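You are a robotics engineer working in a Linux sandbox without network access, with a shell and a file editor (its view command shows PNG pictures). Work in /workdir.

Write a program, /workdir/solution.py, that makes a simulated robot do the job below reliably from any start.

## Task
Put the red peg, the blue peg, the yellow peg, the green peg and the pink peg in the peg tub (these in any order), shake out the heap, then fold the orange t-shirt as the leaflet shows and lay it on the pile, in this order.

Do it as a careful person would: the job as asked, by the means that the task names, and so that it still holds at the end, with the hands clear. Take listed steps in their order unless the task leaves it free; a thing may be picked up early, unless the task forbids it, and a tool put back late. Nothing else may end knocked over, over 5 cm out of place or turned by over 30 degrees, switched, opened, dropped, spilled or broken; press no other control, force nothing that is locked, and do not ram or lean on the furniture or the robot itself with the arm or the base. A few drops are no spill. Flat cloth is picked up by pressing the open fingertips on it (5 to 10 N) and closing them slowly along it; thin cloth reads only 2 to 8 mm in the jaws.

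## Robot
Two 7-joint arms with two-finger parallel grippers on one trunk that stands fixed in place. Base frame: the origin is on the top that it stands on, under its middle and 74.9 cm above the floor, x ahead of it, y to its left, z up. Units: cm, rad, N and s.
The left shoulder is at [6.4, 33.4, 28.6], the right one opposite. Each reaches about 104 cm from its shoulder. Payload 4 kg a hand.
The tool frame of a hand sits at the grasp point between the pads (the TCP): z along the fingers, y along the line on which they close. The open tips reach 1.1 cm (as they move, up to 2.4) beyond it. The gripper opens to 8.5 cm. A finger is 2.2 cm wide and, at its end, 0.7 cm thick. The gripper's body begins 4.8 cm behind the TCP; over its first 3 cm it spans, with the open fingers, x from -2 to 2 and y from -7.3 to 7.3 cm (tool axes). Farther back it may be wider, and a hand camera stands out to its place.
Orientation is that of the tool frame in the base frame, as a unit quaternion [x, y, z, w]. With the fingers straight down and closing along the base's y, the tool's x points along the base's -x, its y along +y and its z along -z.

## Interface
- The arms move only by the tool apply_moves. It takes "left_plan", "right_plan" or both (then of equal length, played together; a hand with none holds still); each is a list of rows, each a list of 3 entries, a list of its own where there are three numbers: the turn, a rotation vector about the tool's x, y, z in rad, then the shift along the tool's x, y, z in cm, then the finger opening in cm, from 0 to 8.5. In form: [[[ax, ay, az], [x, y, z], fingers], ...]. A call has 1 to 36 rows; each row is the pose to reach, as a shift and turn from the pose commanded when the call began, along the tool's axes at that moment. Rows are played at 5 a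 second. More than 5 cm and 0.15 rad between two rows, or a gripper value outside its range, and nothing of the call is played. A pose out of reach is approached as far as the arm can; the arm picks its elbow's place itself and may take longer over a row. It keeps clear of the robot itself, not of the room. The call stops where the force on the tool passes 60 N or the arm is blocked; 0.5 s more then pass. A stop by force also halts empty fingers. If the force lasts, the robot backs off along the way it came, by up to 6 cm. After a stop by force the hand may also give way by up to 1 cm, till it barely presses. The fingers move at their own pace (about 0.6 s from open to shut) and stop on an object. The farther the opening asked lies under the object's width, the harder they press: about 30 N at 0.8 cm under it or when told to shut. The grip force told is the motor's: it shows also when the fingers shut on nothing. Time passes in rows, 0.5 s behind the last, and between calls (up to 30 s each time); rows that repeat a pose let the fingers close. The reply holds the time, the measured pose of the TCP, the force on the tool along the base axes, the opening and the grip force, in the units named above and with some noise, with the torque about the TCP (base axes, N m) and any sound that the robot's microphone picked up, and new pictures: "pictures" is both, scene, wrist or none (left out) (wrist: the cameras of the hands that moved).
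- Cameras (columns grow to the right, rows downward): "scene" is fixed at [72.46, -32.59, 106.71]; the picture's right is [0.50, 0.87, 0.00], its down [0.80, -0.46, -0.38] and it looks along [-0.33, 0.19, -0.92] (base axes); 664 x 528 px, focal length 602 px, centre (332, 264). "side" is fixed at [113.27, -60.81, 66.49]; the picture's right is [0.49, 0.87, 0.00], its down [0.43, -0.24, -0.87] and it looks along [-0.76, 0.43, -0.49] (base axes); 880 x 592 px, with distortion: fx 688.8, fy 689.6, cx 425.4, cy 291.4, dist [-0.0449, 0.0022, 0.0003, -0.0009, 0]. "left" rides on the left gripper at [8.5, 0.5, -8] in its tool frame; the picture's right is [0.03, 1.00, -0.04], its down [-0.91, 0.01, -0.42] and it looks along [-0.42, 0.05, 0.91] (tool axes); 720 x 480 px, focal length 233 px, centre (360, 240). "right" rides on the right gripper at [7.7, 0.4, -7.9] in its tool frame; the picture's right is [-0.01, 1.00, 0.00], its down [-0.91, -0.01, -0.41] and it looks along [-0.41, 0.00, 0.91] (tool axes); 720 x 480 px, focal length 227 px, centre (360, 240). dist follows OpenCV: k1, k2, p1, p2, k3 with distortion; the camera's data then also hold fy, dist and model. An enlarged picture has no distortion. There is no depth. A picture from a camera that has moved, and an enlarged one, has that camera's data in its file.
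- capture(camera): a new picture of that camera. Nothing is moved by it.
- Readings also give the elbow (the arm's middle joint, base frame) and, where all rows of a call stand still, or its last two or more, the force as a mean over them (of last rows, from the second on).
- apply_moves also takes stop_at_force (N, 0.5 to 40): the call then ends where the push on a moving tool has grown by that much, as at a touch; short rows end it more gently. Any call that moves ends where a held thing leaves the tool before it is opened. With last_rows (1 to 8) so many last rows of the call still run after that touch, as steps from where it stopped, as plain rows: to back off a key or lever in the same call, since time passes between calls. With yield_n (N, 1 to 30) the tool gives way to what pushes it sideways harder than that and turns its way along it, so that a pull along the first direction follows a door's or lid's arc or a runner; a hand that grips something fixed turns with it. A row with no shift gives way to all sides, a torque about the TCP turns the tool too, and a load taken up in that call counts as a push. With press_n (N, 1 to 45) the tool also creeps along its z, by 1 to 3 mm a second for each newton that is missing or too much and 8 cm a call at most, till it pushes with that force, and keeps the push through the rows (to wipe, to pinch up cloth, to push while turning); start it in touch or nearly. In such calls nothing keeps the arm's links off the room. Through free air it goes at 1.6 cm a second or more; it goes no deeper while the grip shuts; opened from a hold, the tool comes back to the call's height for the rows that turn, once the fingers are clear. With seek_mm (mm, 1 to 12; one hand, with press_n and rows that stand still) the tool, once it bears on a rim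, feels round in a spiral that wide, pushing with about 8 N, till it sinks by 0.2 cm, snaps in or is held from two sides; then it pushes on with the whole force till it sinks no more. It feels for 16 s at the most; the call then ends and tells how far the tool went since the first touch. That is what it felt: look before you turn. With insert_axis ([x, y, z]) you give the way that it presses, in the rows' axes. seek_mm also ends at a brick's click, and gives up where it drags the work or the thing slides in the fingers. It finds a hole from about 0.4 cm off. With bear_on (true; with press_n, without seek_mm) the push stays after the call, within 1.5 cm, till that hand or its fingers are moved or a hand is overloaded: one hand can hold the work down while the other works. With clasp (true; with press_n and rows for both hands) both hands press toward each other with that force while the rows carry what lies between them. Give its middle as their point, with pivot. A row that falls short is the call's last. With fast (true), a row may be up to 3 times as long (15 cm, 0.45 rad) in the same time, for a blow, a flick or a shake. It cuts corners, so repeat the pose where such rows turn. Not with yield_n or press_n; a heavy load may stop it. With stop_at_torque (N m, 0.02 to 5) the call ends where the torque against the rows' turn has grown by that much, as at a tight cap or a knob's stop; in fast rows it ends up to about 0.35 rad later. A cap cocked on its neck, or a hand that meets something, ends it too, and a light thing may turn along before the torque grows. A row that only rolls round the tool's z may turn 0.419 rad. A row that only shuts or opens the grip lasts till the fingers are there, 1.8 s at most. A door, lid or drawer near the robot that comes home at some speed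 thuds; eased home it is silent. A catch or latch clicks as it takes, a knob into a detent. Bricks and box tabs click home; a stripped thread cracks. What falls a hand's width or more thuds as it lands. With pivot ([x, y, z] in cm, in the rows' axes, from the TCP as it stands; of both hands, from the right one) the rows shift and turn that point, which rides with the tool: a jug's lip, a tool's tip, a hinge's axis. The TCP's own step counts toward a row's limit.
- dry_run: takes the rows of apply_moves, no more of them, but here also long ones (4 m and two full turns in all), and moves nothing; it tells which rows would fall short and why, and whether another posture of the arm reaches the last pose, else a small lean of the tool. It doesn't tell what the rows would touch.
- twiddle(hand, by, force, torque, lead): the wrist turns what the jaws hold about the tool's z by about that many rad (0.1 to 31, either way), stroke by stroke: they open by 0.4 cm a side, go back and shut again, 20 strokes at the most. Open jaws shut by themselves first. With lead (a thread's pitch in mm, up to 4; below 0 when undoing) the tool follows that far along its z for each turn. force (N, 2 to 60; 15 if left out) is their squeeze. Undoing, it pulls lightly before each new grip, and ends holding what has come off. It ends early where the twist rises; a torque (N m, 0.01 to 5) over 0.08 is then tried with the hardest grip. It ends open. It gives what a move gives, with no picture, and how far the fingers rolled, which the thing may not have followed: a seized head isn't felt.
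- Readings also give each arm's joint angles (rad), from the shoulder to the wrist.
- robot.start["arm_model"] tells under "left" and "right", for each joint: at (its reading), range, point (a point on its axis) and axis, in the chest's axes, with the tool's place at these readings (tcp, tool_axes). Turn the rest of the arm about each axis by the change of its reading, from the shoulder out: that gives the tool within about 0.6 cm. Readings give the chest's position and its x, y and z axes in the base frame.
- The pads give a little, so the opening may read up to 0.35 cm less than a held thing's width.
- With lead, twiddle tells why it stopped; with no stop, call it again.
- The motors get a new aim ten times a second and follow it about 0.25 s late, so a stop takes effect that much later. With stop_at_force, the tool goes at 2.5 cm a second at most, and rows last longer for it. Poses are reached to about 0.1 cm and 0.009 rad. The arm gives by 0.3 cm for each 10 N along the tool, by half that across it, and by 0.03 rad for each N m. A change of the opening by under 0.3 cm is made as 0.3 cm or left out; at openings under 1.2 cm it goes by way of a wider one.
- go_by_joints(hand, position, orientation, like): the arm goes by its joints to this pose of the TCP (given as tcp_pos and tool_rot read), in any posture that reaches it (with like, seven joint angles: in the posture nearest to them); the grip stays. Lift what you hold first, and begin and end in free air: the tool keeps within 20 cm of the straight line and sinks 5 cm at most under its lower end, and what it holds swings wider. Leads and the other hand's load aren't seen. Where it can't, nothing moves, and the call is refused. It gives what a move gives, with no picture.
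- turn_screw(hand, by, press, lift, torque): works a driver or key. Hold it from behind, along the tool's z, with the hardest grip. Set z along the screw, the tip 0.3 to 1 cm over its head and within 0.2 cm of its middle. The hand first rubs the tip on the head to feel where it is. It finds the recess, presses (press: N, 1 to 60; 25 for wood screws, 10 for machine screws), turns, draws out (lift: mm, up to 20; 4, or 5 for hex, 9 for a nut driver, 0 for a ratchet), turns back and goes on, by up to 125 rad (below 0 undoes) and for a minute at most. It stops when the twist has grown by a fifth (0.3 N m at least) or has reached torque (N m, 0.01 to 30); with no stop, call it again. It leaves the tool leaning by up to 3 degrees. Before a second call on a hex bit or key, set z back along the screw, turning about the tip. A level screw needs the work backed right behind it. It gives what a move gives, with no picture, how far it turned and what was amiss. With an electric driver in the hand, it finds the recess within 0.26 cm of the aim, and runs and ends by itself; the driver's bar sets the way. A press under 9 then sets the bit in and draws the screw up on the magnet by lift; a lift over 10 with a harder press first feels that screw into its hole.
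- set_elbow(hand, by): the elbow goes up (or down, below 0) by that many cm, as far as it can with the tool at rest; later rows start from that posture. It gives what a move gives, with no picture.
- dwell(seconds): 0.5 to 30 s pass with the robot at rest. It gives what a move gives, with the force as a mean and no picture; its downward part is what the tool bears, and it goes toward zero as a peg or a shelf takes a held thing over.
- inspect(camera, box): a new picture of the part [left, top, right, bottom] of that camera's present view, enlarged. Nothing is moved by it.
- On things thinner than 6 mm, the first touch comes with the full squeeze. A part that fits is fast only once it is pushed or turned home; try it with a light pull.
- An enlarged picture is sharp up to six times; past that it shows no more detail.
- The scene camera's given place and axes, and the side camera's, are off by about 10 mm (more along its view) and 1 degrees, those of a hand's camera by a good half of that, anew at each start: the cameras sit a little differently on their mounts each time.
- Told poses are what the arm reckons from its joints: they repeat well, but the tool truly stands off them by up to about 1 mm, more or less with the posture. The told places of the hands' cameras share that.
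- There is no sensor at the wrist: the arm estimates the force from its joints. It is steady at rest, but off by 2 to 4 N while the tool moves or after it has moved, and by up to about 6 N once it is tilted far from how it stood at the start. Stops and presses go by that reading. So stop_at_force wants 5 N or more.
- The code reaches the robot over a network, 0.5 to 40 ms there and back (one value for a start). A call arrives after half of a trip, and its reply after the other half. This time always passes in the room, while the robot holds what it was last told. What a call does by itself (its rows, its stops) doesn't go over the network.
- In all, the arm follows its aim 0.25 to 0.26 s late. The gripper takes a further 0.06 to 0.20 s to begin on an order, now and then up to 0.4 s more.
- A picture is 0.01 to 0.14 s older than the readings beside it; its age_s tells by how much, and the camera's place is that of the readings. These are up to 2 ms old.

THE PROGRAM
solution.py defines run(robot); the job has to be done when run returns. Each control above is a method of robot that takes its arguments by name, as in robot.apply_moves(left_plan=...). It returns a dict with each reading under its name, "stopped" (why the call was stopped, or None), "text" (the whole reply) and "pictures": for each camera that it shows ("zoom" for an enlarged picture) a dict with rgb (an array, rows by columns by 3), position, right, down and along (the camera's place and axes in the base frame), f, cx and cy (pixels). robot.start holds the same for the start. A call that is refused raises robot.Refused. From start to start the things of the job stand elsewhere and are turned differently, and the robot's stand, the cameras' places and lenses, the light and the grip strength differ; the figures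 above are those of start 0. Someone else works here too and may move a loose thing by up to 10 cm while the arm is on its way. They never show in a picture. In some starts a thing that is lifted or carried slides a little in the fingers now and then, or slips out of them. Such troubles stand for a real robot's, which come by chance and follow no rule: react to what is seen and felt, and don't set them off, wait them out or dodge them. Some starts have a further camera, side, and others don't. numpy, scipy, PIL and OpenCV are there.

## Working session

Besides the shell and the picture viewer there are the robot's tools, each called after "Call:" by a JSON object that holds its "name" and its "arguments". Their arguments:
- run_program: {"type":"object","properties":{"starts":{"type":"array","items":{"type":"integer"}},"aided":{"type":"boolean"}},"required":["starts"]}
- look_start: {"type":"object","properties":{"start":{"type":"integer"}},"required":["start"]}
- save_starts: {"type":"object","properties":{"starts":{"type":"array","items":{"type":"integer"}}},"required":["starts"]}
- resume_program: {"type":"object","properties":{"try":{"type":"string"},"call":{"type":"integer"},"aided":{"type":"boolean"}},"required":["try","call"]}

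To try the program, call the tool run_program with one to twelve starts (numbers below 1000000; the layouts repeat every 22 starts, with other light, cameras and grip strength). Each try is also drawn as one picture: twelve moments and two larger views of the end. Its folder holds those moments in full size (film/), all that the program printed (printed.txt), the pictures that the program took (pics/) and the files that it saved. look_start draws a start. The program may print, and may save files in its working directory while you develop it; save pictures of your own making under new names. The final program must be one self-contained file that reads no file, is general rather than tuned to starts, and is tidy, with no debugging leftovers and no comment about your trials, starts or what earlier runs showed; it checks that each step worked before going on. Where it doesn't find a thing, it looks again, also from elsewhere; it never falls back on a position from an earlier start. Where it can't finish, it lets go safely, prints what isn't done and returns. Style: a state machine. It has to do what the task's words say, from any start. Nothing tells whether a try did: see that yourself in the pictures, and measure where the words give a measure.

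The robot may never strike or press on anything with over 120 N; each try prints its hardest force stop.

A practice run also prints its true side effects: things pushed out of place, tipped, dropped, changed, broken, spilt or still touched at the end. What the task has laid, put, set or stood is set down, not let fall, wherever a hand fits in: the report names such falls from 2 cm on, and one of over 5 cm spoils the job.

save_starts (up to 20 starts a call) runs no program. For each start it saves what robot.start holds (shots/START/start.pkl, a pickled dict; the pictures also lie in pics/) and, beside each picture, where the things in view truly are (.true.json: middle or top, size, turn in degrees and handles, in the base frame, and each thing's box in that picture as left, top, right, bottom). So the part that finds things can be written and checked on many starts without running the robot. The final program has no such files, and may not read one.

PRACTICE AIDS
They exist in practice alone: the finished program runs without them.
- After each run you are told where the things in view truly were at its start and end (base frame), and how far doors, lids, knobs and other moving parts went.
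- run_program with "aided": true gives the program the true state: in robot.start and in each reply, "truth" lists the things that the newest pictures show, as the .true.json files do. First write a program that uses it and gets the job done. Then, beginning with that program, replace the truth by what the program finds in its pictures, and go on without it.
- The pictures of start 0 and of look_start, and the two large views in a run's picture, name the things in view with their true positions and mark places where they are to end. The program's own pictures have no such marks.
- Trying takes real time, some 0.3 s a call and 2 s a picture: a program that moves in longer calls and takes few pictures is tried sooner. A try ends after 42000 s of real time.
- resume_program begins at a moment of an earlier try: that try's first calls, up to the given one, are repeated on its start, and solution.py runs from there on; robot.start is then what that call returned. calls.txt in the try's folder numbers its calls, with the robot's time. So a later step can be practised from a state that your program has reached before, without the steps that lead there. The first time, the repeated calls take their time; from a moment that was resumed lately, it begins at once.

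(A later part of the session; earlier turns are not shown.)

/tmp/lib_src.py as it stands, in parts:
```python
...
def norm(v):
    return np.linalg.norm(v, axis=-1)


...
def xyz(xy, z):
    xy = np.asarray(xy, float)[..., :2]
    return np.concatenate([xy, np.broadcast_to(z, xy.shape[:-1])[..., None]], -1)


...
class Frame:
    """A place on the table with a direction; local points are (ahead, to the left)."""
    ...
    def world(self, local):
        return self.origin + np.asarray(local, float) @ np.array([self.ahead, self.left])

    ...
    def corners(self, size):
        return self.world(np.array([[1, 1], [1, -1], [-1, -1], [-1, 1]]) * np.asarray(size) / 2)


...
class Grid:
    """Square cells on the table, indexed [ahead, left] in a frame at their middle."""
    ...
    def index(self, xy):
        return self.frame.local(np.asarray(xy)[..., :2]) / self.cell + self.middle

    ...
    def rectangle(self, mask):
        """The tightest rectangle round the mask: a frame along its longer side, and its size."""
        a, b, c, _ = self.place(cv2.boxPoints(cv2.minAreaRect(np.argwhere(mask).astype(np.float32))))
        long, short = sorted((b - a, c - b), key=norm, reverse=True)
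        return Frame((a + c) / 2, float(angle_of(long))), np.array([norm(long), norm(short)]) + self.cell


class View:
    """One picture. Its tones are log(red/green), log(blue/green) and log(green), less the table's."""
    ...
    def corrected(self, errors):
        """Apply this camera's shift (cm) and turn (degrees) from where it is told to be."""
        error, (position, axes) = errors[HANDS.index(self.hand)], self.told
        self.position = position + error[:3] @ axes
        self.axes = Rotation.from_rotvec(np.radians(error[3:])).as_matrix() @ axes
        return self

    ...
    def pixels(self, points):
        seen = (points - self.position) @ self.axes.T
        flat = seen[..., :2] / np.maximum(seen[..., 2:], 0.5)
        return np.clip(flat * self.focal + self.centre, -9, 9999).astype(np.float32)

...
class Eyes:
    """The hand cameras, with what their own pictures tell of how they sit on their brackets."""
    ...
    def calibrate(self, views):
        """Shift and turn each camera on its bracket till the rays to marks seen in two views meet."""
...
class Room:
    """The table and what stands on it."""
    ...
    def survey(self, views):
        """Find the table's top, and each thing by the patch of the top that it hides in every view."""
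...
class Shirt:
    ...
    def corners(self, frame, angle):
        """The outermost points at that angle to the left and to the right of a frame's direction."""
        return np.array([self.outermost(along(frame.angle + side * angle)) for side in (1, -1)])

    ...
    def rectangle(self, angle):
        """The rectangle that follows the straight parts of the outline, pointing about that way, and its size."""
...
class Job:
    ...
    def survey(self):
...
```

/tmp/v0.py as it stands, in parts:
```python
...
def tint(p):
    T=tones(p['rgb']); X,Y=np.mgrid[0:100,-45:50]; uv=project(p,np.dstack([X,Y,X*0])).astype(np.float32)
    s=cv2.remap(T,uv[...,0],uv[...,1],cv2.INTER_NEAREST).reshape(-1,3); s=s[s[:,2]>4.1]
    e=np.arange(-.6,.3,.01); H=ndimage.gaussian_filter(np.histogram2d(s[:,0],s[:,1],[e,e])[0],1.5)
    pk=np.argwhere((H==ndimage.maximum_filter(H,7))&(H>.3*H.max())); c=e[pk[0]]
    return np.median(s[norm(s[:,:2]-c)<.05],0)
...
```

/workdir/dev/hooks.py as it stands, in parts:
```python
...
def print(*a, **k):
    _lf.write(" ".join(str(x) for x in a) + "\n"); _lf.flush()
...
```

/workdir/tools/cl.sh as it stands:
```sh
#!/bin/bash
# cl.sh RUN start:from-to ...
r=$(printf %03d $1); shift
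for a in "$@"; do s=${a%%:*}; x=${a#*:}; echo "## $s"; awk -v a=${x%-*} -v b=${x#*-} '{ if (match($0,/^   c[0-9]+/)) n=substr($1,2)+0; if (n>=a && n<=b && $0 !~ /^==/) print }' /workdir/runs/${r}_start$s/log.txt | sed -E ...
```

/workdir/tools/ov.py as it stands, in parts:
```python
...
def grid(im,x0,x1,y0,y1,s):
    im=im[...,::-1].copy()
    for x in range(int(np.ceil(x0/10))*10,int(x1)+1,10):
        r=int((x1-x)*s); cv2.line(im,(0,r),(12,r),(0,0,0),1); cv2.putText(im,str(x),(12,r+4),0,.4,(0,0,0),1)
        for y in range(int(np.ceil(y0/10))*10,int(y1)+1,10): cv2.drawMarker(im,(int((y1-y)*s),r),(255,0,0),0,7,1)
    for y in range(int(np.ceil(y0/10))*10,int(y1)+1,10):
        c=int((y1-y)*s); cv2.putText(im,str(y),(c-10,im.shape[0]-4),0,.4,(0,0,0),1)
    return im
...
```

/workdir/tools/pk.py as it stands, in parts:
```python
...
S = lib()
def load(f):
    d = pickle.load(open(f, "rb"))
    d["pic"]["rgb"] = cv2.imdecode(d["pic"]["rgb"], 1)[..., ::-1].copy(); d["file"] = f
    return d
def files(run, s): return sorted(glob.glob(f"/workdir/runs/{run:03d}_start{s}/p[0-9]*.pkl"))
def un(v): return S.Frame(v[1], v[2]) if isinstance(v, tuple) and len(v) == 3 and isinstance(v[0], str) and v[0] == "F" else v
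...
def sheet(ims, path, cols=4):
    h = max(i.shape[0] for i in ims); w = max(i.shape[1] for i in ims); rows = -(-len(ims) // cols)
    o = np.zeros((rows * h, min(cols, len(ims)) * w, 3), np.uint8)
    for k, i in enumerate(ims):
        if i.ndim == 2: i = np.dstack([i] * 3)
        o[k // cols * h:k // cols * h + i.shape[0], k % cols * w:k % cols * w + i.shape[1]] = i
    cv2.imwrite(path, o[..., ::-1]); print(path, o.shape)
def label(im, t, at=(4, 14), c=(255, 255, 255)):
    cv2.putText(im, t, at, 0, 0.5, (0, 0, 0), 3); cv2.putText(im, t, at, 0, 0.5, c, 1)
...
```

```bash
cd /workdir && ls runs | sed 's/_start/:/' | awk -F: '{a[$2%22]=a[$2%22]" "$1"("$2")"} END{for(k in a) print k":"a[k]}' | sort -n | cut -c1-150; ls tools; cat dev/hooks.py; cat tools/pk.py; df -h . | tail -1
```

```text
0: 003(0) 004(0) 007(0) 022(0) 023(0) 024(0) 026(0) 027(0) 028(0) 029(0) 030(0)
1: 023(1)
2: 025(2) 028(2) 029(2) 030(2)
3: 004(3) 005(3) 006(3) 007(3) 008(3) 009(3) 010(3) 011(3) 012(3) 013(3) 014(3) 015(3) 016(3) 017(3) 018(3) 019(3) 020(3) 021(3) 022(3) 023(3) 024(3) 
4: 023(4) 024(4) 026(4) 027(4) 028(4) 029(4) 030(4)
5: 026(5) 027(5) 028(5) 029(5) 030(5)
6: 026(6) 027(6) 029(6) 030(6)
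7: 026(7) 027(7) 028(7) 029(7) 030(7)
8: 026(8) 027(8) 029(8) 030(8)
9: 004(9) 007(9) 026(9) 027(9) 028(9) 029(9) 030(9)
10: 023(10) 026(10) 027(10) 029(10) 030(10)
11: 028(11) 029(11) 030(11)
12: 028(12)
13: 004(13) 007(13) 022(13) 023(13) 024(13) 026(13) 027(13) 028(13) 029(13)
14: 023(14)
15: 028(15)
16: 023(16)
17: 023(17) 026(17) 027(17)
18: 028(18)
19: 023(19)
20: 023(20)
21: 023(21) 026(21) 027(21) 030(21)
cam.py
carry.py
cl.sh
dbg.py
dry.py
ed.py
fake.py
gaps.py
last.py
lb.py
lg.py
montage.py
moved.py
ov.py
pegcheck.py
pick.py
pilecheck.py
piles.py
pk.py
raw.py
rep.sh
seq.py
skew.py
st.sh
state.py
styles.py
truth.py


# ======== development hooks
import os, time, pickle, traceback, builtins
_lf = open("log.txt", "a"); _t0 = time.time(); _S = {"n": 0, "truth": {}, "t": 0, "pic": 0, "job": None}
def print(*a, **k):
    _lf.write(" ".join(str(x) for x in a) + "\n"); _lf.flush()
def _r(v, n=1): return np.round(np.asarray(v, float), n).tolist()
def _short(t):
    for a, b in (("the force on the tool changed by as much as was asked; the commanded pose now lies on the row's line, as far along as the tool got", "TOUCH"), (", approached as far as the arm can", ""), (" (1 is at the shoulder)", ""), ("; the commanded pose is now the measured one", ""), (" (the readings are from after the stop)", "")): t = t.replace(a, b)
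    return t
_call = Arms.call
def _logged(self, control, **kw):
    _S["n"] += 1
    try: rep = _call(self, control, **kw)
    except Trouble as e:
        print("   REFUSED", control, e); raise
    _S["t"] = self.now["t"]
    if "truth" in rep:
        tr = rep["truth"]; tr = tr["things"] if isinstance(tr, dict) else tr
        for x in tr: _S["truth"][x["name"]] = dict(x, call=_S["n"])
    rows = len(kw.get("left_plan") or kw.get("right_plan") or [])
    o = f"   c{_S['n']} [{time.time()-_t0:.0f}s] t={self.now['t']} {control[:7]}{rows or ''}"
    for h in HANDS:
        if h + "_plan" in kw or kw.get("hand") == h:
            p = self.pose(h)
            o += f" {h[0].upper()}{_r(p[:3])} h{math.degrees(p[3]):.0f} l{_r(np.degrees(p[4:6]),0)} o{self.opening(h)} F{_r(self.force(h),0)} sw{self.swivel(h):.0f}".replace(", ", ",").replace(".0,", ",").replace(".0]", "]")
    extra = [l for l in rep["text"].split("\n") if not l.startswith(("t:", "left_", "right_", "chest", "left joints", "right joints", "taken", "truth", "stops so far")) and "times; it has" not in l]
    if extra and control == "apply_moves": o += " !! " + _short(" / ".join(extra))[:200] + f" qL{self.now['left_joint angles']} qR{self.now['right_joint angles']}" * ("reach" in rep["text"])
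    if control in ("capture", "inspect"):
        _S["pic"] += 1; pic = dict(next(iter(rep["pictures"].values())))
        pic["rgb"] = cv2.imencode(".jpg", np.asarray(pic["rgb"], np.uint8)[..., ::-1], [cv2.IMWRITE_JPEG_QUALITY, 97, cv2.IMWRITE_JPEG_SAMPLING_FACTOR, cv2.IMWRITE_JPEG_SAMPLING_FACTOR_444])[1]
        pickle.dump(dict(pic=pic, hand=kw["camera"], truth=_S["truth"], state=_S.get("state"), zoom=control == "inspect", mem=_memory()), open(f"p{_S['n']:03d}.pkl", "wb"))
        sh = _S["truth"].get("orange t-shirt")
        if sh and control == "inspect": o += f" # open {sh['lies_open']} top {sh['top_z']} own {[_r(c[:2],0) for c in sh['own_corners']]} neck {_r(sh['neck'],0)}"
    print(o)
    return rep
Arms.call = _logged
def _plain(v): return ("F", v.origin, v.angle) if isinstance(v, Frame) else v
def _memory():
    j = _S["job"]
    if j is None: return None
    r = j.room
    return dict(room={k: _plain(getattr(r, k)) for k in ("table", "leaflet", "pile", "board", "tub", "heap")}, top=np.packbits(r.top), bare=np.packbits(r.bare),
                error=j.eyes.error, tint=j.eyes.tint, grip=dict(j.arms.grip),
                job={k: _plain(v) for k, v in vars(j).items() if k not in ("room", "arms", "eyes", "cloth", "views", "shirt", "peg", "pegs", "fallback", "layout", "mover", "stands_tried") and not callable(v)})
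def _wrap_state(name):
    f = getattr(Job, name)
    def g(self, *a, **k):
        _S["state"] = name; print(f"== {name} t={_S['t']} c{_S['n']}")
        out = f(self, *a, **k)
        if name in ("survey", "touch_table", "study_pile"): print("   room", {k: (_r(v.origin), round(math.degrees(v.angle))) if isinstance(v, Frame) else v for k, v in vars(self.room).items() if k in ("table", "leaflet", "pile", "board", "tub", "heap")})
        if name == "plan_layout": print("   bench", {s: (round(c, 1), _r(f.origin), round(math.degrees(f.angle))) for s, (c, f) in self.layout.benches.items()})
        if name in ("see_pile",): t = _S["truth"].get("folded cream t-shirt", {}); print("   pile", _r(self.room.pile.origin), round(math.degrees(self.room.pile.angle), 1), "true", t.get("centre"), t.get("yaw"))
        return out
    g.__name__ = name; setattr(Job, name, g)
for _n, _f in list(vars(Job).items()):
    if callable(_f) and not isinstance(_f, staticmethod) and _n not in ("__init__", "run", "again", "look", "see_shirt", "carry", "closed_end", "carrying", "done", "good_enough", "on_pile", "corner_spot") and not _n.startswith("_"): _wrap_state(_n)
Job.measures = property(None, lambda self, m: print(f"   M c{_S['n']}", _S.get("state"), " ".join(f"{k}={float(v):.3g}" if abs(float(v)) < 100 else f"{k}={v:.0f}" for k, v in m.items()), "at", _r(self.frame.origin, 0), round(math.degrees(self.frame.angle)) % 360, "open", _S["truth"].get("orange t-shirt", {}).get("lies_open")))
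_plan = Arms.plan
def _lplan(self, ways, from_here=True):
    t = time.process_time(); out = _plan(self, ways, from_here)
    if from_here and out[1] > 5: print(f"   plan worst {out[1]:.1f} {time.process_time()-t:.2f}s", {h: [_r(w.at, 0) for w in ws if w] for h, ws in ways.items()} if out[1] > 15 else "")
    return out
Arms.plan = _lplan
def run(robot):
    try:
        _S["job"] = job = Job(robot)
        job.run()
    except Exception:
        print(traceback.format_exc())
    print(f"END t={_S['t']} real={time.time()-_t0:.0f} cpu={time.process_time():.0f}")
"""helpers to load saved pictures of runs"""
import sys, glob, pickle, types, os
import numpy as np, cv2
def lib():
    src = "".join(open(f).read() for f in sorted(glob.glob("/workdir/dev/src/*.py")))
    open("/tmp/lib_src.py", "w").write(src)
    m = types.ModuleType("sol"); sys.modules["sol"] = m
    exec(compile(src, "/tmp/lib_src.py", "exec"), m.__dict__)
    return m
S = lib()
def load(f):
    d = pickle.load(open(f, "rb"))
    d["pic"]["rgb"] = cv2.imdecode(d["pic"]["rgb"], 1)[..., ::-1].copy(); d["file"] = f
    return d
def files(run, s): return sorted(glob.glob(f"/workdir/runs/{run:03d}_start{s}/p[0-9]*.pkl"))
def un(v): return S.Frame(v[1], v[2]) if isinstance(v, tuple) and len(v) == 3 and isinstance(v[0], str) and v[0] == "F" else v
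def room(d):
    r = S.Room(); m = d["mem"]
    for k, v in m["room"].items(): setattr(r, k, un(v))
    n = r.grid.shape[0] * r.grid.shape[1]
    r.top = np.unpackbits(m["top"])[:n].reshape(r.grid.shape) > 0; r.bare = np.unpackbits(m["bare"])[:n].reshape(r.grid.shape) > 0
    r.update(); return r
def view(d): return S.View(d["pic"], d["hand"], d["mem"]["tint"][d["hand"]]).corrected(d["mem"]["error"])
def ortho(d, centre, size, cell, z, v=None):
    """top view: +x up, +y left"""
    v = v or view(d); g = S.Grid(S.Frame(np.array(centre[:2], float), np.pi), size, cell)
    im = cv2.remap(v.rgb, v.pixels(S.xyz(g.xy, z)), None, cv2.INTER_AREA if False else cv2.INTER_LINEAR)
    px = lambda p: tuple(int(round(c)) for c in g.index(np.array(p[:2], float))[::-1])
    return im, px
def sheet(ims, path, cols=4):
    h = max(i.shape[0] for i in ims); w = max(i.shape[1] for i in ims); rows = -(-len(ims) // cols)
    o = np.zeros((rows * h, min(cols, len(ims)) * w, 3), np.uint8)
    for k, i in enumerate(ims):
        if i.ndim == 2: i = np.dstack([i] * 3)
        o[k // cols * h:k // cols * h + i.shape[0], k % cols * w:k % cols * w + i.shape[1]] = i
    cv2.imwrite(path, o[..., ::-1]); print(path, o.shape)
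def label(im, t, at=(4, 14), c=(255, 255, 255)):
    cv2.putText(im, t, at, 0, 0.5, (0, 0, 0), 3); cv2.putText(im, t, at, 0, 0.5, c, 1)
def marks(im, px, d):
    t = d["truth"].get("orange t-shirt")
    if t:
        for k, c in enumerate(t["own_corners"]): cv2.circle(im, px(c), 4, (0, 0, 255) if k < 2 else (0, 160, 0), 1); label(im, "HhCc"[k], px(c))
        cv2.circle(im, px(t["neck"]), 4, (0, 0, 0), 1); label(im, "N", px(t["neck"]))
def shirt(d):
    v = view(d); r = room(d)
    c = (v.position + v.axes[2] * (r.table - v.position[2]) / v.axes[2][2])[:2]
    t = d["truth"].get("orange t-shirt"); c = np.mean(d["mem"]["job"]["laid"], 0)
    return S.Shirt(v, r, S.Grid(S.Frame(np.array(c[:2], float), 0.0), (76, 76), 0.125))
def zooms(run, s): return [d for d in map(load, files(run, s)) if d["zoom"]]
/dev/vda        252G  4.7G   77G   6% /
```

```bash
cd /workdir && cat tools/fake.py tools/dry.py; cat > tools/surv.py <<'E'
"""survey check on the newest run of each start"""
from pk import *
import math
def latest(s):
    return sorted(int(os.path.basename(d)[:3]) for d in glob.glob(f"/workdir/runs/*_start{s}") if len(glob.glob(d + "/p*.pkl")) > 6)
def err(f, t, period=180):
    if f is None or t is None: return "None"
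    c = t.get("centre") or t.get("top"); return f"{np.round(f.origin - c[:2], 1)} {((math.degrees(f.angle) - t['yaw']) + 45) % 90 - 45:.0f}"
if __name__ == "__main__":
  for s in map(int, sys.argv[1:]) if sys.argv[1:] else range(22):
    run = latest(s)[-1]; ds = [load(f) for f in files(run, s)[:8]]
    truth = ds[-1]["truth"]; mem = ds[6]["mem"]
    views = [S.View(d["pic"], d["hand"], mem["tint"][d["hand"]]).corrected(mem["error"]) for d in ds[:6]]
    r = S.Room(); ok = r.survey(views)
    print(s, run, ok, "leaflet", err(r.leaflet, truth.get("folding leaflet")), "pile", err(r.pile, truth.get("folded cream t-shirt")), "board", err(r.board, truth.get("peg board")), "tub", err(r.tub, truth.get("peg tub")))
E
cd tools && python3 surv.py
```

```text
"""a robot that reaches every pose at once, and a shirt made of a polygon: to try the planning alone"""
import sys,time,math; sys.path.insert(0,'/workdir/tools')
from pk import *
from scipy.spatial.transform import Rotation as R
class Fake:
    class Refused(Exception): pass
    def __init__(s):
        s.start=pickle.load(open('/workdir/shots/0/start.pkl','rb')); s.n=dict(s.start); s.t=0; s.rows=0
    def rep(s):
        for h in S.HANDS:
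            tcp=np.array(s.n[h+'_tcp_pos']); ax=R.from_quat(s.n[h+'_tool_rot']).as_matrix()
            s.n[h+'_elbow']=S.raised_elbow(h,tcp-31*ax[:,2])[1]; s.n[h+'_joint angles']=[-S.SIDE[h]*S.azimuth(h,tcp)]
        s.n['stopped']=None; s.n['text']=''; return dict(s.n)
    def apply_moves(s,**k):
        for h in S.HANDS:
            if h+'_plan' in k:
                P=k[h+'_plan']; m=3 if k.get('fast') else 1
                sh=np.array([[0,0,0]]+[r[1] for r in P]); ro=R.from_rotvec([[0,0,0]]+[r[0] for r in P])
                assert S.norm(np.diff(sh,axis=0)).max()<=5*m and (ro[:-1].inv()*ro[1:]).magnitude().max()<=0.15*m
                a,t,g=P[-1]; r=R.from_quat(s.n[h+'_tool_rot'])
                s.n[h+'_tcp_pos']=np.array(s.n[h+'_tcp_pos'])+r.apply(t); s.n[h+'_tool_rot']=(r*R.from_rotvec(a)).as_quat(); s.n[h+'_opening']=max(g,0.7); n=len(P)
        s.t+=0.2*n+0.5; return s.rep()
    def go_by_joints(s,hand,position,orientation,like):
        s.n[hand+'_tcp_pos']=position; s.n[hand+'_tool_rot']=orientation; return s.rep()
    def set_elbow(s,**k): return s.rep()
def poly_shirt(P):
    sh=S.Shirt.__new__(S.Shirt); g=sh.grid=S.Grid(S.Frame(P.mean(0),0.0),(72,72),0.25)
    sh.mask=cv2.fillPoly(np.zeros(g.shape,np.uint8),[np.rint(g.index(P)[:,::-1]).astype(np.int32)],1)>0
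    sh.points=g.xy[sh.mask]; sh.face_up=False; sh.found=True; sh.centre=sh.points.mean(0); sh.area=g.area(sh.mask)
    sh.outline=g.place(cv2.findContours(sh.mask.astype(np.uint8),cv2.RETR_EXTERNAL,cv2.CHAIN_APPROX_NONE)[0][0][:,0,::-1]); return sh
def rooms():
    out={}
    for f in sorted(glob.glob('/workdir/runs/0*_start*/log.txt')):
        r,s=int(f.split('/')[-2][:3]),int(f.split('start')[1][:-8])
        if r>=25 and s%22 not in out and len(files(r,s))>9: out[s%22]=files(r,s)[9]
    return dict(sorted(out.items()))
def job(f):
    rb=Fake(); j=S.Job(rb); j.room.__dict__.update(room(load(f)).__dict__)
    for h in S.HANDS: j.arms.grip[h]=4.0; j.arms.unwind(h,[*S.REST[h],S.azimuth(h,S.REST[h]),0,0])
    j.worst=[]; fo=j.arms.follow
    def follow(p,w,**k): j.worst.append(w); return fo(p,w,**k)
    j.arms.follow=follow; fe=j.mover.feel; j.mover.feel=lambda *a: fe(*a) or True
    return j,rb
def plot(r):
    im=np.zeros(r.grid.shape+(3,),np.uint8); im[r.top]=(0,90,0); im[r.floor>0]=(150,120,60); im[r.heights>0]=(200,200,200)
    im=cv2.resize(im[::-1,::-1],None,fx=2.5,fy=2.5,interpolation=cv2.INTER_NEAREST)
    px=lambda P: np.rint((189.5-r.grid.index(P))[...,::-1]*2.5).astype(np.int32)
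    for p in S.POSTS: cv2.circle(im,tuple(px(np.array(p)).tolist()),12,(90,90,90),-1)
    return im,px
"""plan the cloth work on all known layouts with the fake robot"""
from fake import *
import traceback
ims=[]; want=list(map(int,sys.argv[1:]))
for s,f in rooms().items():
  if want and s not in want: continue
  im=None
  for side,col in ((1,(255,140,0)),(-1,(0,200,255))):
    j,rb=job(f); t=time.time(); j.plan_layout(); cost,fr=j.layout.benches[side]
    if im is None: im,px=plot(j.room)
    out=f"{s} side {side:2d} bench {cost:.1f} {fr.origin.round()} {math.degrees(fr.angle):.0f}"
    cv2.polylines(im,[px(fr.world(S.OUTLINE))],True,col,1)
    def see(h=0): return j.shirt
    j.see_shirt=see; j.see_pile=lambda: (j.arms.travel({},16),j.room.pile)[1]
    R_=lambda a,b,w: fr.world([(a,w),(b,w),(b,-w),(a,-w)])
    j.frame=fr; j.visits["fold"]=0
    for st,P in (('lay_by_hem',fr.world(S.OUTLINE)),('lay_by_shoulders',fr.world(S.OUTLINE)),('fold_sides',fr.world(S.OUTLINE)),('fold_hem',R_(0,42,9)),('check_packet',R_(20,42,9)),('fetch_pile',None),('lay_on_pile',None),('return_pile',None)):
        if P is not None: j.shirt=poly_shirt(P)
        j.worst=[0]
        try: getattr(j,st)(); j.arms.travel({},14)
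        except S.Trouble as e: out+=' !'+str(e)[:12]
        if st!='check_packet': out+=f" {st.split('_')[-1][:4]} {max(j.worst):.0f}"
        if st=='fetch_pile':
            p=j.room.pile; out+=f" {p.origin.round()} {math.degrees(p.angle):.0f}"
            cv2.polylines(im,[px(p.corners(S.PILE_BOARD)),px(p.world([(0,0),(13,0)]))],True,col,1)
    print(out,f"sim {rb.t:.0f} cpu {time.time()-t:.0f}",flush=True)
  im=im[60:380,80:390].copy(); label(im,str(s)); ims.append(im)
sheet(ims,'/workdir/view/a.png',5)
0 30 True leaflet [2.2 2.3] 5 pile [1.5 0.1] 1 board [-0.2 -0.7] 0 tub [-0.1 -0.7] 0Traceback (most recent call last):
  File "/workdir/tools/surv.py", line 11, in <module>
    run = latest(s)[-1]; ds = [load(f) for f in files(run, s)[:8]]
          ~~~~~~~~~^^^^
IndexError: list index out of range
```

```bash
cd /workdir && ls runs/023_start1 runs/023_start14 | head -40; ls runs/023_start14/pics | head -20; ls; ls data 2>/dev/null | head; ls runs | head -8
```

```text
runs/023_start1:
calls.txt
film.png
log.txt
printed.txt
solution.py
survey.pkl

runs/023_start14:
calls.txt
film.png
log.txt
printed.txt
solution.py
survey.pkl
bak
build.sh
dev
pics
runs
shots
solution.py
start0
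tools
view
003_start0
004_start0
004_start13
004_start3
004_start9
005_start3
006_start3
007_start0ls: cannot access 'runs/023_start14/pics': No such file or directory
```

```bash
cd /workdir && python3 -c "
import pickle
d=pickle.load(open('runs/023_start14/survey.pkl','rb'))
def sh(d,k=0):
    if isinstance(d,dict): print(' '*k,list(d.keys())[:14]); [sh(v,k+2) for v in list(d.values())[:3] if isinstance(v,(dict,list,tuple))]
    elif isinstance(d,(list,tuple)): print(' '*k,type(d),len(d)); [sh(x,k+2) for x in d[:2] if isinstance(x,(dict,list,tuple))]
sh(d)
" | head -30; ls runs/*/survey.pkl; ls shots | tr '\n' ' '; ls shots/14 shots/14/pics
```

```text
 <class 'list'> 10
   <class 'tuple'> 2
     ['stopped', 'taken', 'truth', 'pictures']
       <class 'list'> 7
         ['name', 'centre', 'size', 'yaw', 'tilt', 'foot_top_z']
           <class 'list'> 3
           <class 'list'> 3
         ['name', 'top', 'size', 'yaw']
           <class 'list'> 3
           <class 'list'> 2
   <class 'tuple'> 2
     ['stopped', 'taken', 'truth', 'pictures']
       <class 'list'> 7
         ['name', 'centre', 'size', 'yaw', 'tilt', 'foot_top_z']
           <class 'list'> 3
           <class 'list'> 3
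         ['name', 'top', 'size', 'yaw']
           <class 'list'> 3
           <class 'list'> 2
runs/023_start0/survey.pkl
runs/023_start1/survey.pkl
runs/023_start10/survey.pkl
runs/023_start13/survey.pkl
runs/023_start14/survey.pkl
runs/023_start16/survey.pkl
runs/023_start17/survey.pkl
runs/023_start19/survey.pkl
runs/023_start20/survey.pkl
runs/023_start21/survey.pkl
runs/023_start3/survey.pkl
runs/023_start4/survey.pkl
0 1 10 11 12 13 14 15 16 17 18 19 2 20 21 22 23 24 25 26 27 28 29 3 30 31 32 33 34 35 36 37 38 39 4 5 6 7 8 9 shots/14:
pics
start.pkl

shots/14/pics:
000_left.json
000_left.png
000_left.true.json
000_right.json
000_right.png
000_right.true.json
000_scene.json
000_scene.png
000_scene.true.json
000_side.json
000_side.png
000_side.true.json
```

```bash
cd /workdir && cat > tools/surv.py <<'E'
"""survey check on all runs"""
from pk import *
import math
def err(f, t):
    if f is None or t is None: return "None"
    c = t.get("centre") or t.get("top"); return f"{S.norm(f.origin - c[:2]):4.1f} {((math.degrees(f.angle) - t['yaw']) + 45) % 90 - 45:3.0f}"
def cases(starts=None, every=False):
    out = {}
    for d in sorted(glob.glob("/workdir/runs/0*_start*")):
        run, s = int(os.path.basename(d)[:3]), int(d.split("start")[1])
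        if (len(glob.glob(d + "/p*.pkl")) > 7 and run >= 26 or os.path.exists(d + "/survey.pkl")) and (not starts or s in starts): out[(s, run) if every else s] = (run, s, d)
    return sorted(out.values(), key=lambda c: (c[1] % 22, c[0]))
def get(run, s, d):
    c = f"/tmp/surv_{run}_{s}.pkl"
    if run >= 26:
        ds = [load(f) for f in files(run, s)[:8]]; truth = ds[-1]["truth"]; mem = ds[6]["mem"]
        return [S.View(x["pic"], x["hand"], mem["tint"][x["hand"]]).corrected(mem["error"]) for x in ds[:6]], truth
    L = pickle.load(open(d + "/survey.pkl", "rb")); truth = {}; views = []; tint = {}
    for a, b in L:
        rep = a if isinstance(a, dict) else b
        for x in rep["truth"]: truth[x["name"]] = x
        for h, p in rep["pictures"].items():
            if h in S.HANDS and len(views) < 6: v = S.View(p, h, tint.get(h)); tint.setdefault(h, v.tint); views.append(v)
    e = S.Eyes(None); e.calibrate(views); return views, truth
if __name__ == "__main__":
  for run, s, d in cases(list(map(int, sys.argv[1:])), os.environ.get("ALL")):
    views, truth = get(run, s, d)
    r = S.Room(); ok = r.survey(views)
    print(s, run, ok, "leaflet", err(r.leaflet, truth.get("folding leaflet")), "pile", err(r.pile, truth.get("folded cream t-shirt")), "board", err(r.board, truth.get("peg board")), "tub", err(r.tub, truth.get("peg tub")), flush=True)
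E
cd tools && python3 surv.py; python3 -c "
import json
for t in json.load(open('/workdir/shots/14/pics/000_scene.true.json'))['things'] if isinstance(json.load(open('/workdir/shots/14/pics/000_scene.true.json')),dict) else json.load(open('/workdir/shots/14/pics/000_scene.true.json')): print({k:v for k,v in t.items() if k in ('name','centre','top','size','yaw')})"
```

```text
0 30 True leaflet  3.2   5 pile  1.5   1 board  0.7   0 tub  0.7   0
1 23 True leaflet None pile  1.4  -2 board None tub None
2 30 True leaflet  0.9   0 pile  0.7  -2 board  0.8   0 tub  0.9   0
3 30 True leaflet  1.3   2 pile  0.7  -1 board  0.8   1 tub  0.9   1
4 30 True leaflet  2.0   3 pile  1.0  -2 board  0.9   1 tub  1.0   1
5 30 True leaflet  1.0  -1 pile  1.6  -2 board  0.4  -1 tub  0.3  -1
6 30 True leaflet  1.7   2 pile  1.1   1 board  0.9   0 tub  0.7   0
7 30 True leaflet  1.3   1 pile  1.1  -2 board  0.8   2 tub  1.1   2
8 30 True leaflet  1.2   2 pile  1.1  -1 board  0.7   0 tub  0.8   0
9 30 True leaflet  1.1   0 pile  1.1  -1 board  0.1  -3 tub  0.7  -3
10 30 True leaflet  1.3   1 pile  1.2  -2 board  0.9   0 tub  1.0   0
11 30 True leaflet  1.8   1 pile  1.7  -1 board  0.2  -1 tub  0.1  -1
12 28 True leaflet  1.7   3 pile  0.9  -1 board  0.5   1 tub  0.7   1
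13 29 True leaflet  1.3   2 pile  3.2  -3 board  0.8  -1 tub  0.7  -1
14 23 True leaflet None pile  1.2  -3 board None tub None
15 28 True leaflet  1.8   1 pile  3.6  -3 board  0.8   1 tub  0.7   1
16 23 True leaflet  7.3   0 pile None board None tub None
17 27 True leaflet None pile  1.5  -3 board  1.2   0 tub  1.1   0
18 28 True leaflet  0.6   0 pile  1.4   1 board  0.4   1 tub  0.4   1
19 23 True leaflet None pile  0.7   1 board None tub None
20 23 True leaflet None pile  0.1   2 board None tub None
21 30 True leaflet  3.0   5 pile  0.9  -3 board  0.4  -2 tub  0.4  -2
{'name': 'red peg', 'centre': [28.3, -26.8, 1.0], 'size': [7.4, 1.9, 1.2], 'yaw': -177.0}
{'name': 'peg tub inside', 'top': [16.9, -21.2, 0.8], 'size': [13.2, 10.2], 'yaw': 89.0}
{'name': 'blue peg', 'centre': [28.1, -21.4, 1.0], 'size': [7.4, 1.9, 1.2], 'yaw': 177.0}
{'name': 'yellow peg', 'centre': [28.7, -16.0, 1.0], 'size': [7.4, 1.9, 1.2], 'yaw': -180.0}
{'name': 'green peg', 'centre': [40.9, -32.4, 0.6], 'size': [7.4, 1.9, 1.2], 'yaw': -117.0}
{'name': 'pink peg', 'centre': [24.2, -35.0, 0.1], 'size': [7.4, 1.9, 1.2], 'yaw': -87.0}
{'name': 'orange t-shirt', 'centre': [10.0, 15.5, 2.7]}
{'name': 'peg board', 'centre': [26.9, -21.3, 0.0], 'size': [17.0, 32.0, 0.9], 'yaw': 89.0}
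```

```bash
cd /workdir/tools && cat > survp.py <<'E'
from surv import *
from fake import plot
ims=[]
for run, s, d in cases(list(map(int, sys.argv[1:]))):
    views, truth = get(run, s, d)
    r = S.Room(); ok = r.survey(views)
    g=S.Grid(S.Frame(np.array([35.,0]),np.pi),(150,170),0.3)
    st=[]
    for v in views:
        im=cv2.remap(v.rgb.astype(np.float32),v.pixels(S.xyz(g.xy,0)),None,cv2.INTER_LINEAR,borderMode=cv2.BORDER_CONSTANT,borderValue=(np.nan,)*3); im[im.sum(-1)<150]=np.nan; st.append(im)
    im=np.nan_to_num(np.nanmedian(st,0)).astype(np.uint8).copy()
    px=lambda P: np.rint(g.index(P)[...,::-1]).astype(np.int32)
    for f,sz,c in ((r.leaflet,S.LEAFLET,(255,0,0)),(r.pile,S.PILE_BOARD,(0,0,255)),(r.board,S.PEG_BOARD,(255,255,0)),(r.tub,S.TUB,(255,0,255))):
        if f: cv2.polylines(im,[px(f.corners(sz))],True,c,1)
    cv2.polylines(im,[px(r.leaflet.world([(-21,3.7),(21,3.7)]))],True,(255,0,0),1)
    f,sz=r.grid.rectangle(r.top); cv2.polylines(im,[px(f.corners(sz))],True,(0,255,0),1)
    label(im,str(s)); ims.append(im); print(s,[ (k,v.get('centre')) for k,v in truth.items() if 'leaf' in k or 'cream' in k], r.leaflet, r.pile)
sheet(ims,'/workdir/view/a.png',3)
E
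python3 survp.py 1 14 16 17 19 20 2>&1 | grep -v -i warn | cut -c1-260
```

```text
  im=np.nan_to_num(np.nanmedian(st,0)).astype(np.uint8).copy()
1 [('folded cream t-shirt', [26.4, 51.0, 3.9])] Frame(origin=array([-21.49945763,  17.21400986]), angle=np.float64(1.710422666954443)) Frame(origin=array([26.02698321, 52.36911909]), angle=np.float64(0.13962634015954636))
14 [('folded cream t-shirt', [30.0, 40.8, 3.5])] Frame(origin=array([-20.05875496,  13.77891154]), angle=np.float64(1.4660765716752366)) Frame(origin=array([29.18408303, 41.66961447]), angle=np.float64(0.4188790204786391))
16 [('folding leaflet', [33.6, -5.3, 12.3])] Frame(origin=array([ 29.27620356, -11.19206083]), angle=np.float64(4.014257279586958)) Frame(origin=array([-25.10695711,   1.8747171 ]), angle=np.float64(0.6981317007977318))
17 [('folded cream t-shirt', [37.5, 45.5, 3.9])] Frame(origin=array([-16.8511855 ,  19.67055802]), angle=np.float64(1.6057029118347832)) Frame(origin=array([37.89414367, 46.96814671]), angle=np.float64(0.13962634015954636))
19 [('folded cream t-shirt', [30.4, 46.8, 3.3])] Frame(origin=array([-15.5725987 ,  27.63078514]), angle=np.float64(1.53588974175501)) Frame(origin=array([30.3067071 , 47.48270363]), angle=np.float64(0.20943951023931956))
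20 [('folded cream t-shirt', [27.9, 53.5, 3.2])] Frame(origin=array([-16.98970218,  34.52212078]), angle=np.float64(1.3962634015954638)) Frame(origin=array([27.86834624, 53.63773336]), angle=np.float64(0.13962634015954636))
/workdir/view/a.png (1000, 1701, 3)
```

View /workdir/view/a.png

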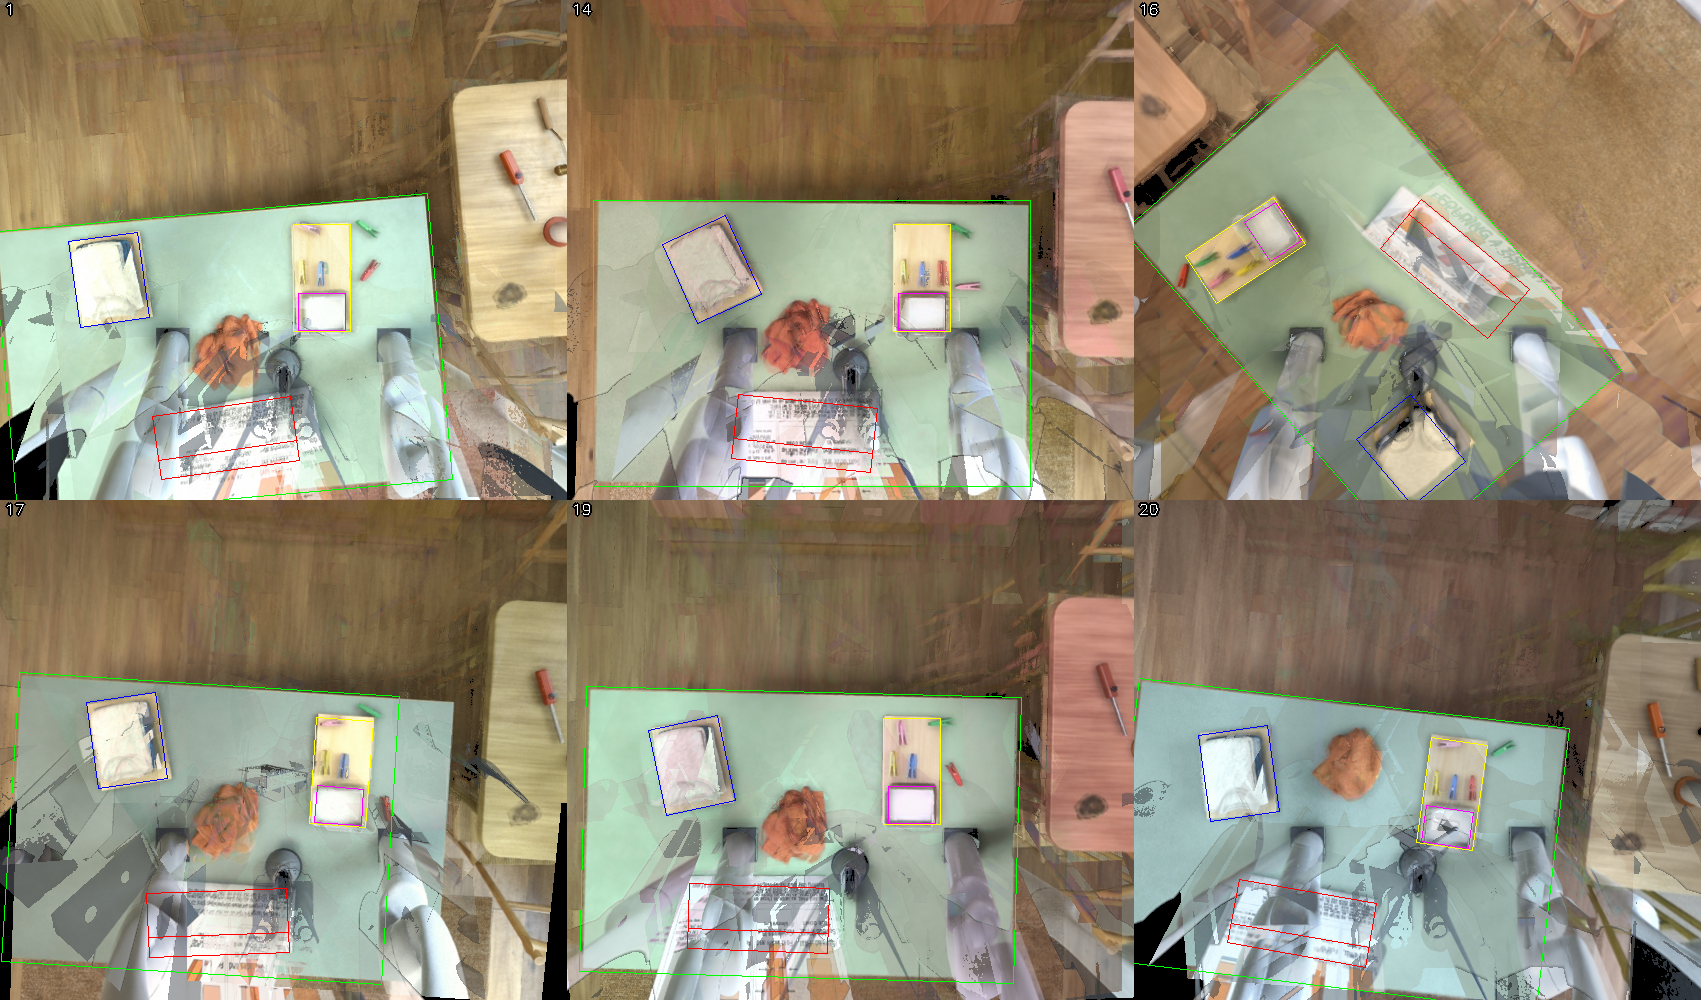

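```bash
cd /workdir && W=200 tools/cl.sh 30 7:198-207 5:190-202 4:126-143; grep -h "room " runs/030_start7/log.txt runs/030_start5/log.txt runs/030_start4/log.txt | cut -c1-220 | sed -n '3p;6p;9p'; cd tools; python3 -c "
from pk import *
for s in (0,3,7,10,21):
    d=load(files(30,s)[8]); print(d['truth']['folding leaflet'], un(d['mem']['room']['leaflet']))
"
```

```text
## 7
c198 inspect 
M c198 fold_hem length=43.5 width=16.6 out=0.521 off=0.187 w3=15.9 w20=16.7 w35=17.2 at [49.0, 8.0] 281 open 0.47
plan worst 10.4 0.23s 
plan worst 10.4 0.25s 
plan worst 10.4 0.25s 
plan worst 10.4 0.25s 
plan worst 10.4 0.27s 
c199 m16 L[42.5,7.2,5.2] h-169 l[25,5] o3.77 F[-1,0,-0] R[54.6,10.1,5.2] h27 l[17,8] o3.77 F[0,-0,1]
plan worst 10.4 0.16s 
c200 m5 L[42.7,7.3,0.2] h-169 l[25,5] o3.77 F[-1,0,2] R[54.7,10.1,0.4] h11 l[6,1] o3.77 F[-1,-3,4]
c201 m1 L[42.8,6,0.3] h-168 l[25,5] o0.23 F[-1,-2,5] R[55,9.2,0.4] h11 l[7,1] o0.23 F[1,-1,7]
c202 m18 L[50.1,-30.1,1.7] h-184 l[27,-10] o0.23 F[-0,1,0] R[62.5,-28.2,1.6] h12 l[6,1] o0.23 F[-1,-1,4]
c203 m1 L[50.1,-30.1,2] h-184 l[27,-10] o3.51 F[-0,1,-1] R[62.5,-28.2,1.6] h12 l[6,1] o3.51 F[-1,-2,3]
c204 m3 L[51,-34.4,1.9] h-184 l[27,-17] o3.51 F[0,2,-1] R[63.4,-32.7,1.8] h12 l[7,2] o3.51 F[-0,0,0]
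c205 m2 L[50.9,-34.4,8.8] h-184 l[27,-18] o3.51 F[0,-1,-2] R[63.3,-32.6,8.7] h12 l[7,1] o3.51 F[0,-1,-2]
c206 m16 L[41.7,44,35.7] h-45 l[0,-0] o3.51 F[0,1,-1] R[47.9,-24.2,34.4] h15 l[12,2] o4.03 F[2,-2,1]
c207 capture
## 5
c190 inspect 
c191 m10 R[34.2,-33.7,5.8] h-18 l[-6,2] o4.29 F[1,-1,-0]
c192 m4 R[34.3,-33.5,1.1] h-18 l[-6,2] o4.29 F[0,-2,-1]
c193 m1 R[34.7,-32.5,1] h-18 l[-6,2] o0.0 F[1,-2,1]
c194 m5 R[34.5,-32.9,0.6] h-18 l[-6,2] o4.77 F[0,0,-0]
c195 m1 R[34.9,-31.6,1] h-19 l[-6,2] o0.0 F[-0,-1,5]
c196 m5 R[34.6,-32.2,0.4] h-18 l[-6,3] o5.28 F[0,-0,5]
c197 m1 R[35.4,-30.8,1.1] h-19 l[-6,2] o0.0 F[0,-3,13]
shake_out: the fingers closed on nothing
c198 m1 L[42,44,36.5] h0 l[0,0] o2.82 F[-0,-1,0] R[35.2,-30.9,0.7] h-18 l[-6,2] o2.82 F[0,-1,5]
c199 m2 L[40.2,49.8,39.3] h0 l[0,-0] o2.82 F[-0,-1,-1] R[35.6,-36.9,3.6] h-18 l[-6,2] o2.82 F[1,0,0]
c200 m9 L[42,44,36] h-0 l[0,0] o3.14 F[-1,0,1] R[42,-43.8,36] h-15 l[-0,-0] o3.07 F[-1,-0,-0]
c201 m8 R[45.4,-10.9,34.2] h0 l[11,5] o4.0 F[-0,-0,0]
c202 capture
## 4
c126 m1 L[68.7,8.8,1.2] h-15 l[11,-4] o4.03 F[-0,-0,-1] R[60.4,-37.4,1.3] h135 l[0,0] o4.06 F[-1,0,-0] sw8
c127 m1 L[68.6,8.8,1.3] h-15 l[13,-4] o4.03 F[-0,0,-1] sw6 R[60.4,-37.4,1.4] h135 l[0,0] o4.06 F[-1,0,-0] sw8
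c128 m2 L[68.7,8.8,8.4] h-15 l[13,-3] o4.03 F[-1,-1,-1] sw6 R[60.4,-37.4,8.5] h135 l[0,0] o4.06 F[1,-0,-1] sw7
c129 m11 L[41.7,44,35.8] h-15 l[0,-0] o4.03 F[0,-1,0] R[56.6,-22.4,36.2] h105 l[-0,-0] o4.06 F[0,1,-0] sw7
c130 capture
c131 inspect 
M c131 judge hem=18.3 top=0.213 hem_off=5.22 collar_off=12.3 body=0.76 yoke=0.27 area=765 sun=0 fold=74.4 move=12.1 at [54.0, 0.0] 292 open 0.54
c132 m16 L[71.1,8.8,4.7] h-30 l[11,-6] o4.03 F[0,0,-1] R[43.8,-4.6,4.9] h22 l[0,0] o3.68 F[-0,-0,0] sw18
c133 set_elb R[43.8,-4.7,4.8] h22 l[0,0] o3.68 F[-1,-1,-1]
c134 m4 L[71.3,8.8,0.1] h-29 l[11,-6] o4.06 F[-1,1,4] R[43.8,-4.7,-0.1] h22 l[0,-0] o3.68 F[1,-1,2]
c135 m1 L[70.6,7.5,0.3] h-30 l[11,-7] o0.26 F[-1,-1,9] R[44.2,-5.6,-0] h22 l[0,-0] o0.26 F[1,0,3]
c136 m12 L[67.4,-14.1,49.8] h-30 l[48,-36] o0.26 F[0,1,0] R[39.6,-24.3,50.6] h15 l[11,3] o0.26 F[-0,-0,-1]
c137 dwell
c138 m1 L[68.1,-13.9,50.2] h-30 l[48,-36] o0.26 F[-1,1,-2] R[39,-24.5,50.2] h15 l[11,3] o0.26 F[1,0,-0]
c139 m8 L[68,-14,50.2] h-30 l[48,-36] o0.26 F[-1,2,-1] R[39,-24.5,50.2] h15 l[12,3] o0.26 F[-0,-0,-1]
c140 m23 L[59,9.3,0.9] h-30 l[-0,0] o0.26 F[1,-1,-2] sw6 R[30.8,-0.9,0.8] h15 l[-9,-12] o0.26 F[0,-1,-0] sw7
c141 m1 L[59,9.3,0.8] h-30 l[-0,0] o4.03 F[0,-1,-1] sw6 R[30.8,-1,1] h15 l[-9,-12] o4.03 F[0,-1,-0] sw7
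c142 m1 L[59,9.3,1] h-30 l[0,-0] o4.03 F[-1,0,-1] sw6 R[30.8,-0.9,0.9] h15 l[-11,-11] o4.03 F[-1,-1,-0] sw7
c143 m2 L[59.1,9.2,8] h-30 l[-4,-7] o4.03 F[-0,-0,-2] R[30.9,-1,7.9] h15 l[-12,-11] o4.03 F[-1,1,0] sw7
   room {'table': np.float64(0.009853759018533581), 'leaflet': ([63.0, 21.8], 4), 'pile': ([89.7, -19.7], 103), 'board': ([26.3, -24.2], 92), 'tub': ([26.0, -14.2], 182), 'heap': array([60.32283465, -5.11023622])}
   room {'table': np.float64(-0.029033334466472716), 'leaflet': ([61.5, 26.5], 0), 'pile': ([92.4, -9.3], 76), 'board': ([27.5, -20.4], 96), 'tub': ([26.5, -10.5], 186), 'heap': array([57.22243346,  0.52281369])}
   room {'table': np.float64(-0.20920884172004628), 'leaflet': ([66.8, 25.1], 6), 'pile': ([91.7, -24.2], 64), 'board': ([22.8, -19.7], 88), 'tub': ([23.1, -9.7], 178), 'heap': array([63.33529412, -1.87254902])}
{'name': 'folding leaflet', 'centre': [51.6, 24.7, 12.4], 'size': [42.0, 19.3, 26.5], 'yaw': 7.0, 'tilt': 0, 'foot_top_z': [-0.9, 25.7], 'call': 18} Frame(origin=array([53.82943678, 26.99149951]), angle=np.float64(0.20943951023931956))
{'name': 'folding leaflet', 'centre': [59.0, 23.3, 12.7], 'size': [42.0, 19.3, 26.5], 'yaw': 0.0, 'tilt': 0, 'foot_top_z': [-0.6, 26.0], 'call': 18} Frame(origin=array([59.5, 24.5]), angle=np.float64(0.03490658503988659))
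{'name': 'folding leaflet', 'centre': [62.5, 20.6, 13.2], 'size': [42.0, 19.3, 26.5], 'yaw': 3.0, 'tilt': 0, 'foot_top_z': [-0.1, 26.4], 'call': 21} Frame(origin=array([63.02249127, 21.81031427]), angle=np.float64(0.06981317007977318))
{'name': 'folding leaflet', 'centre': [43.8, 28.2, 13.2], 'size': [42.0, 19.3, 26.5], 'yaw': 5.0, 'tilt': 0, 'foot_top_z': [-0.1, 26.4], 'call': 18} Frame(origin=array([43.44096605, 29.46301772]), angle=np.float64(0.10471975511965978))
{'name': 'folding leaflet', 'centre': [16.3, 0.2, 12.9], 'size': [42.0, 19.3, 26.5], 'yaw': 83.0, 'tilt': 0, 'foot_top_z': [-0.4, 26.2], 'call': 16} Frame(origin=array([13.30671067, -0.18818004]), angle=np.float64(1.5358897417550101))
```

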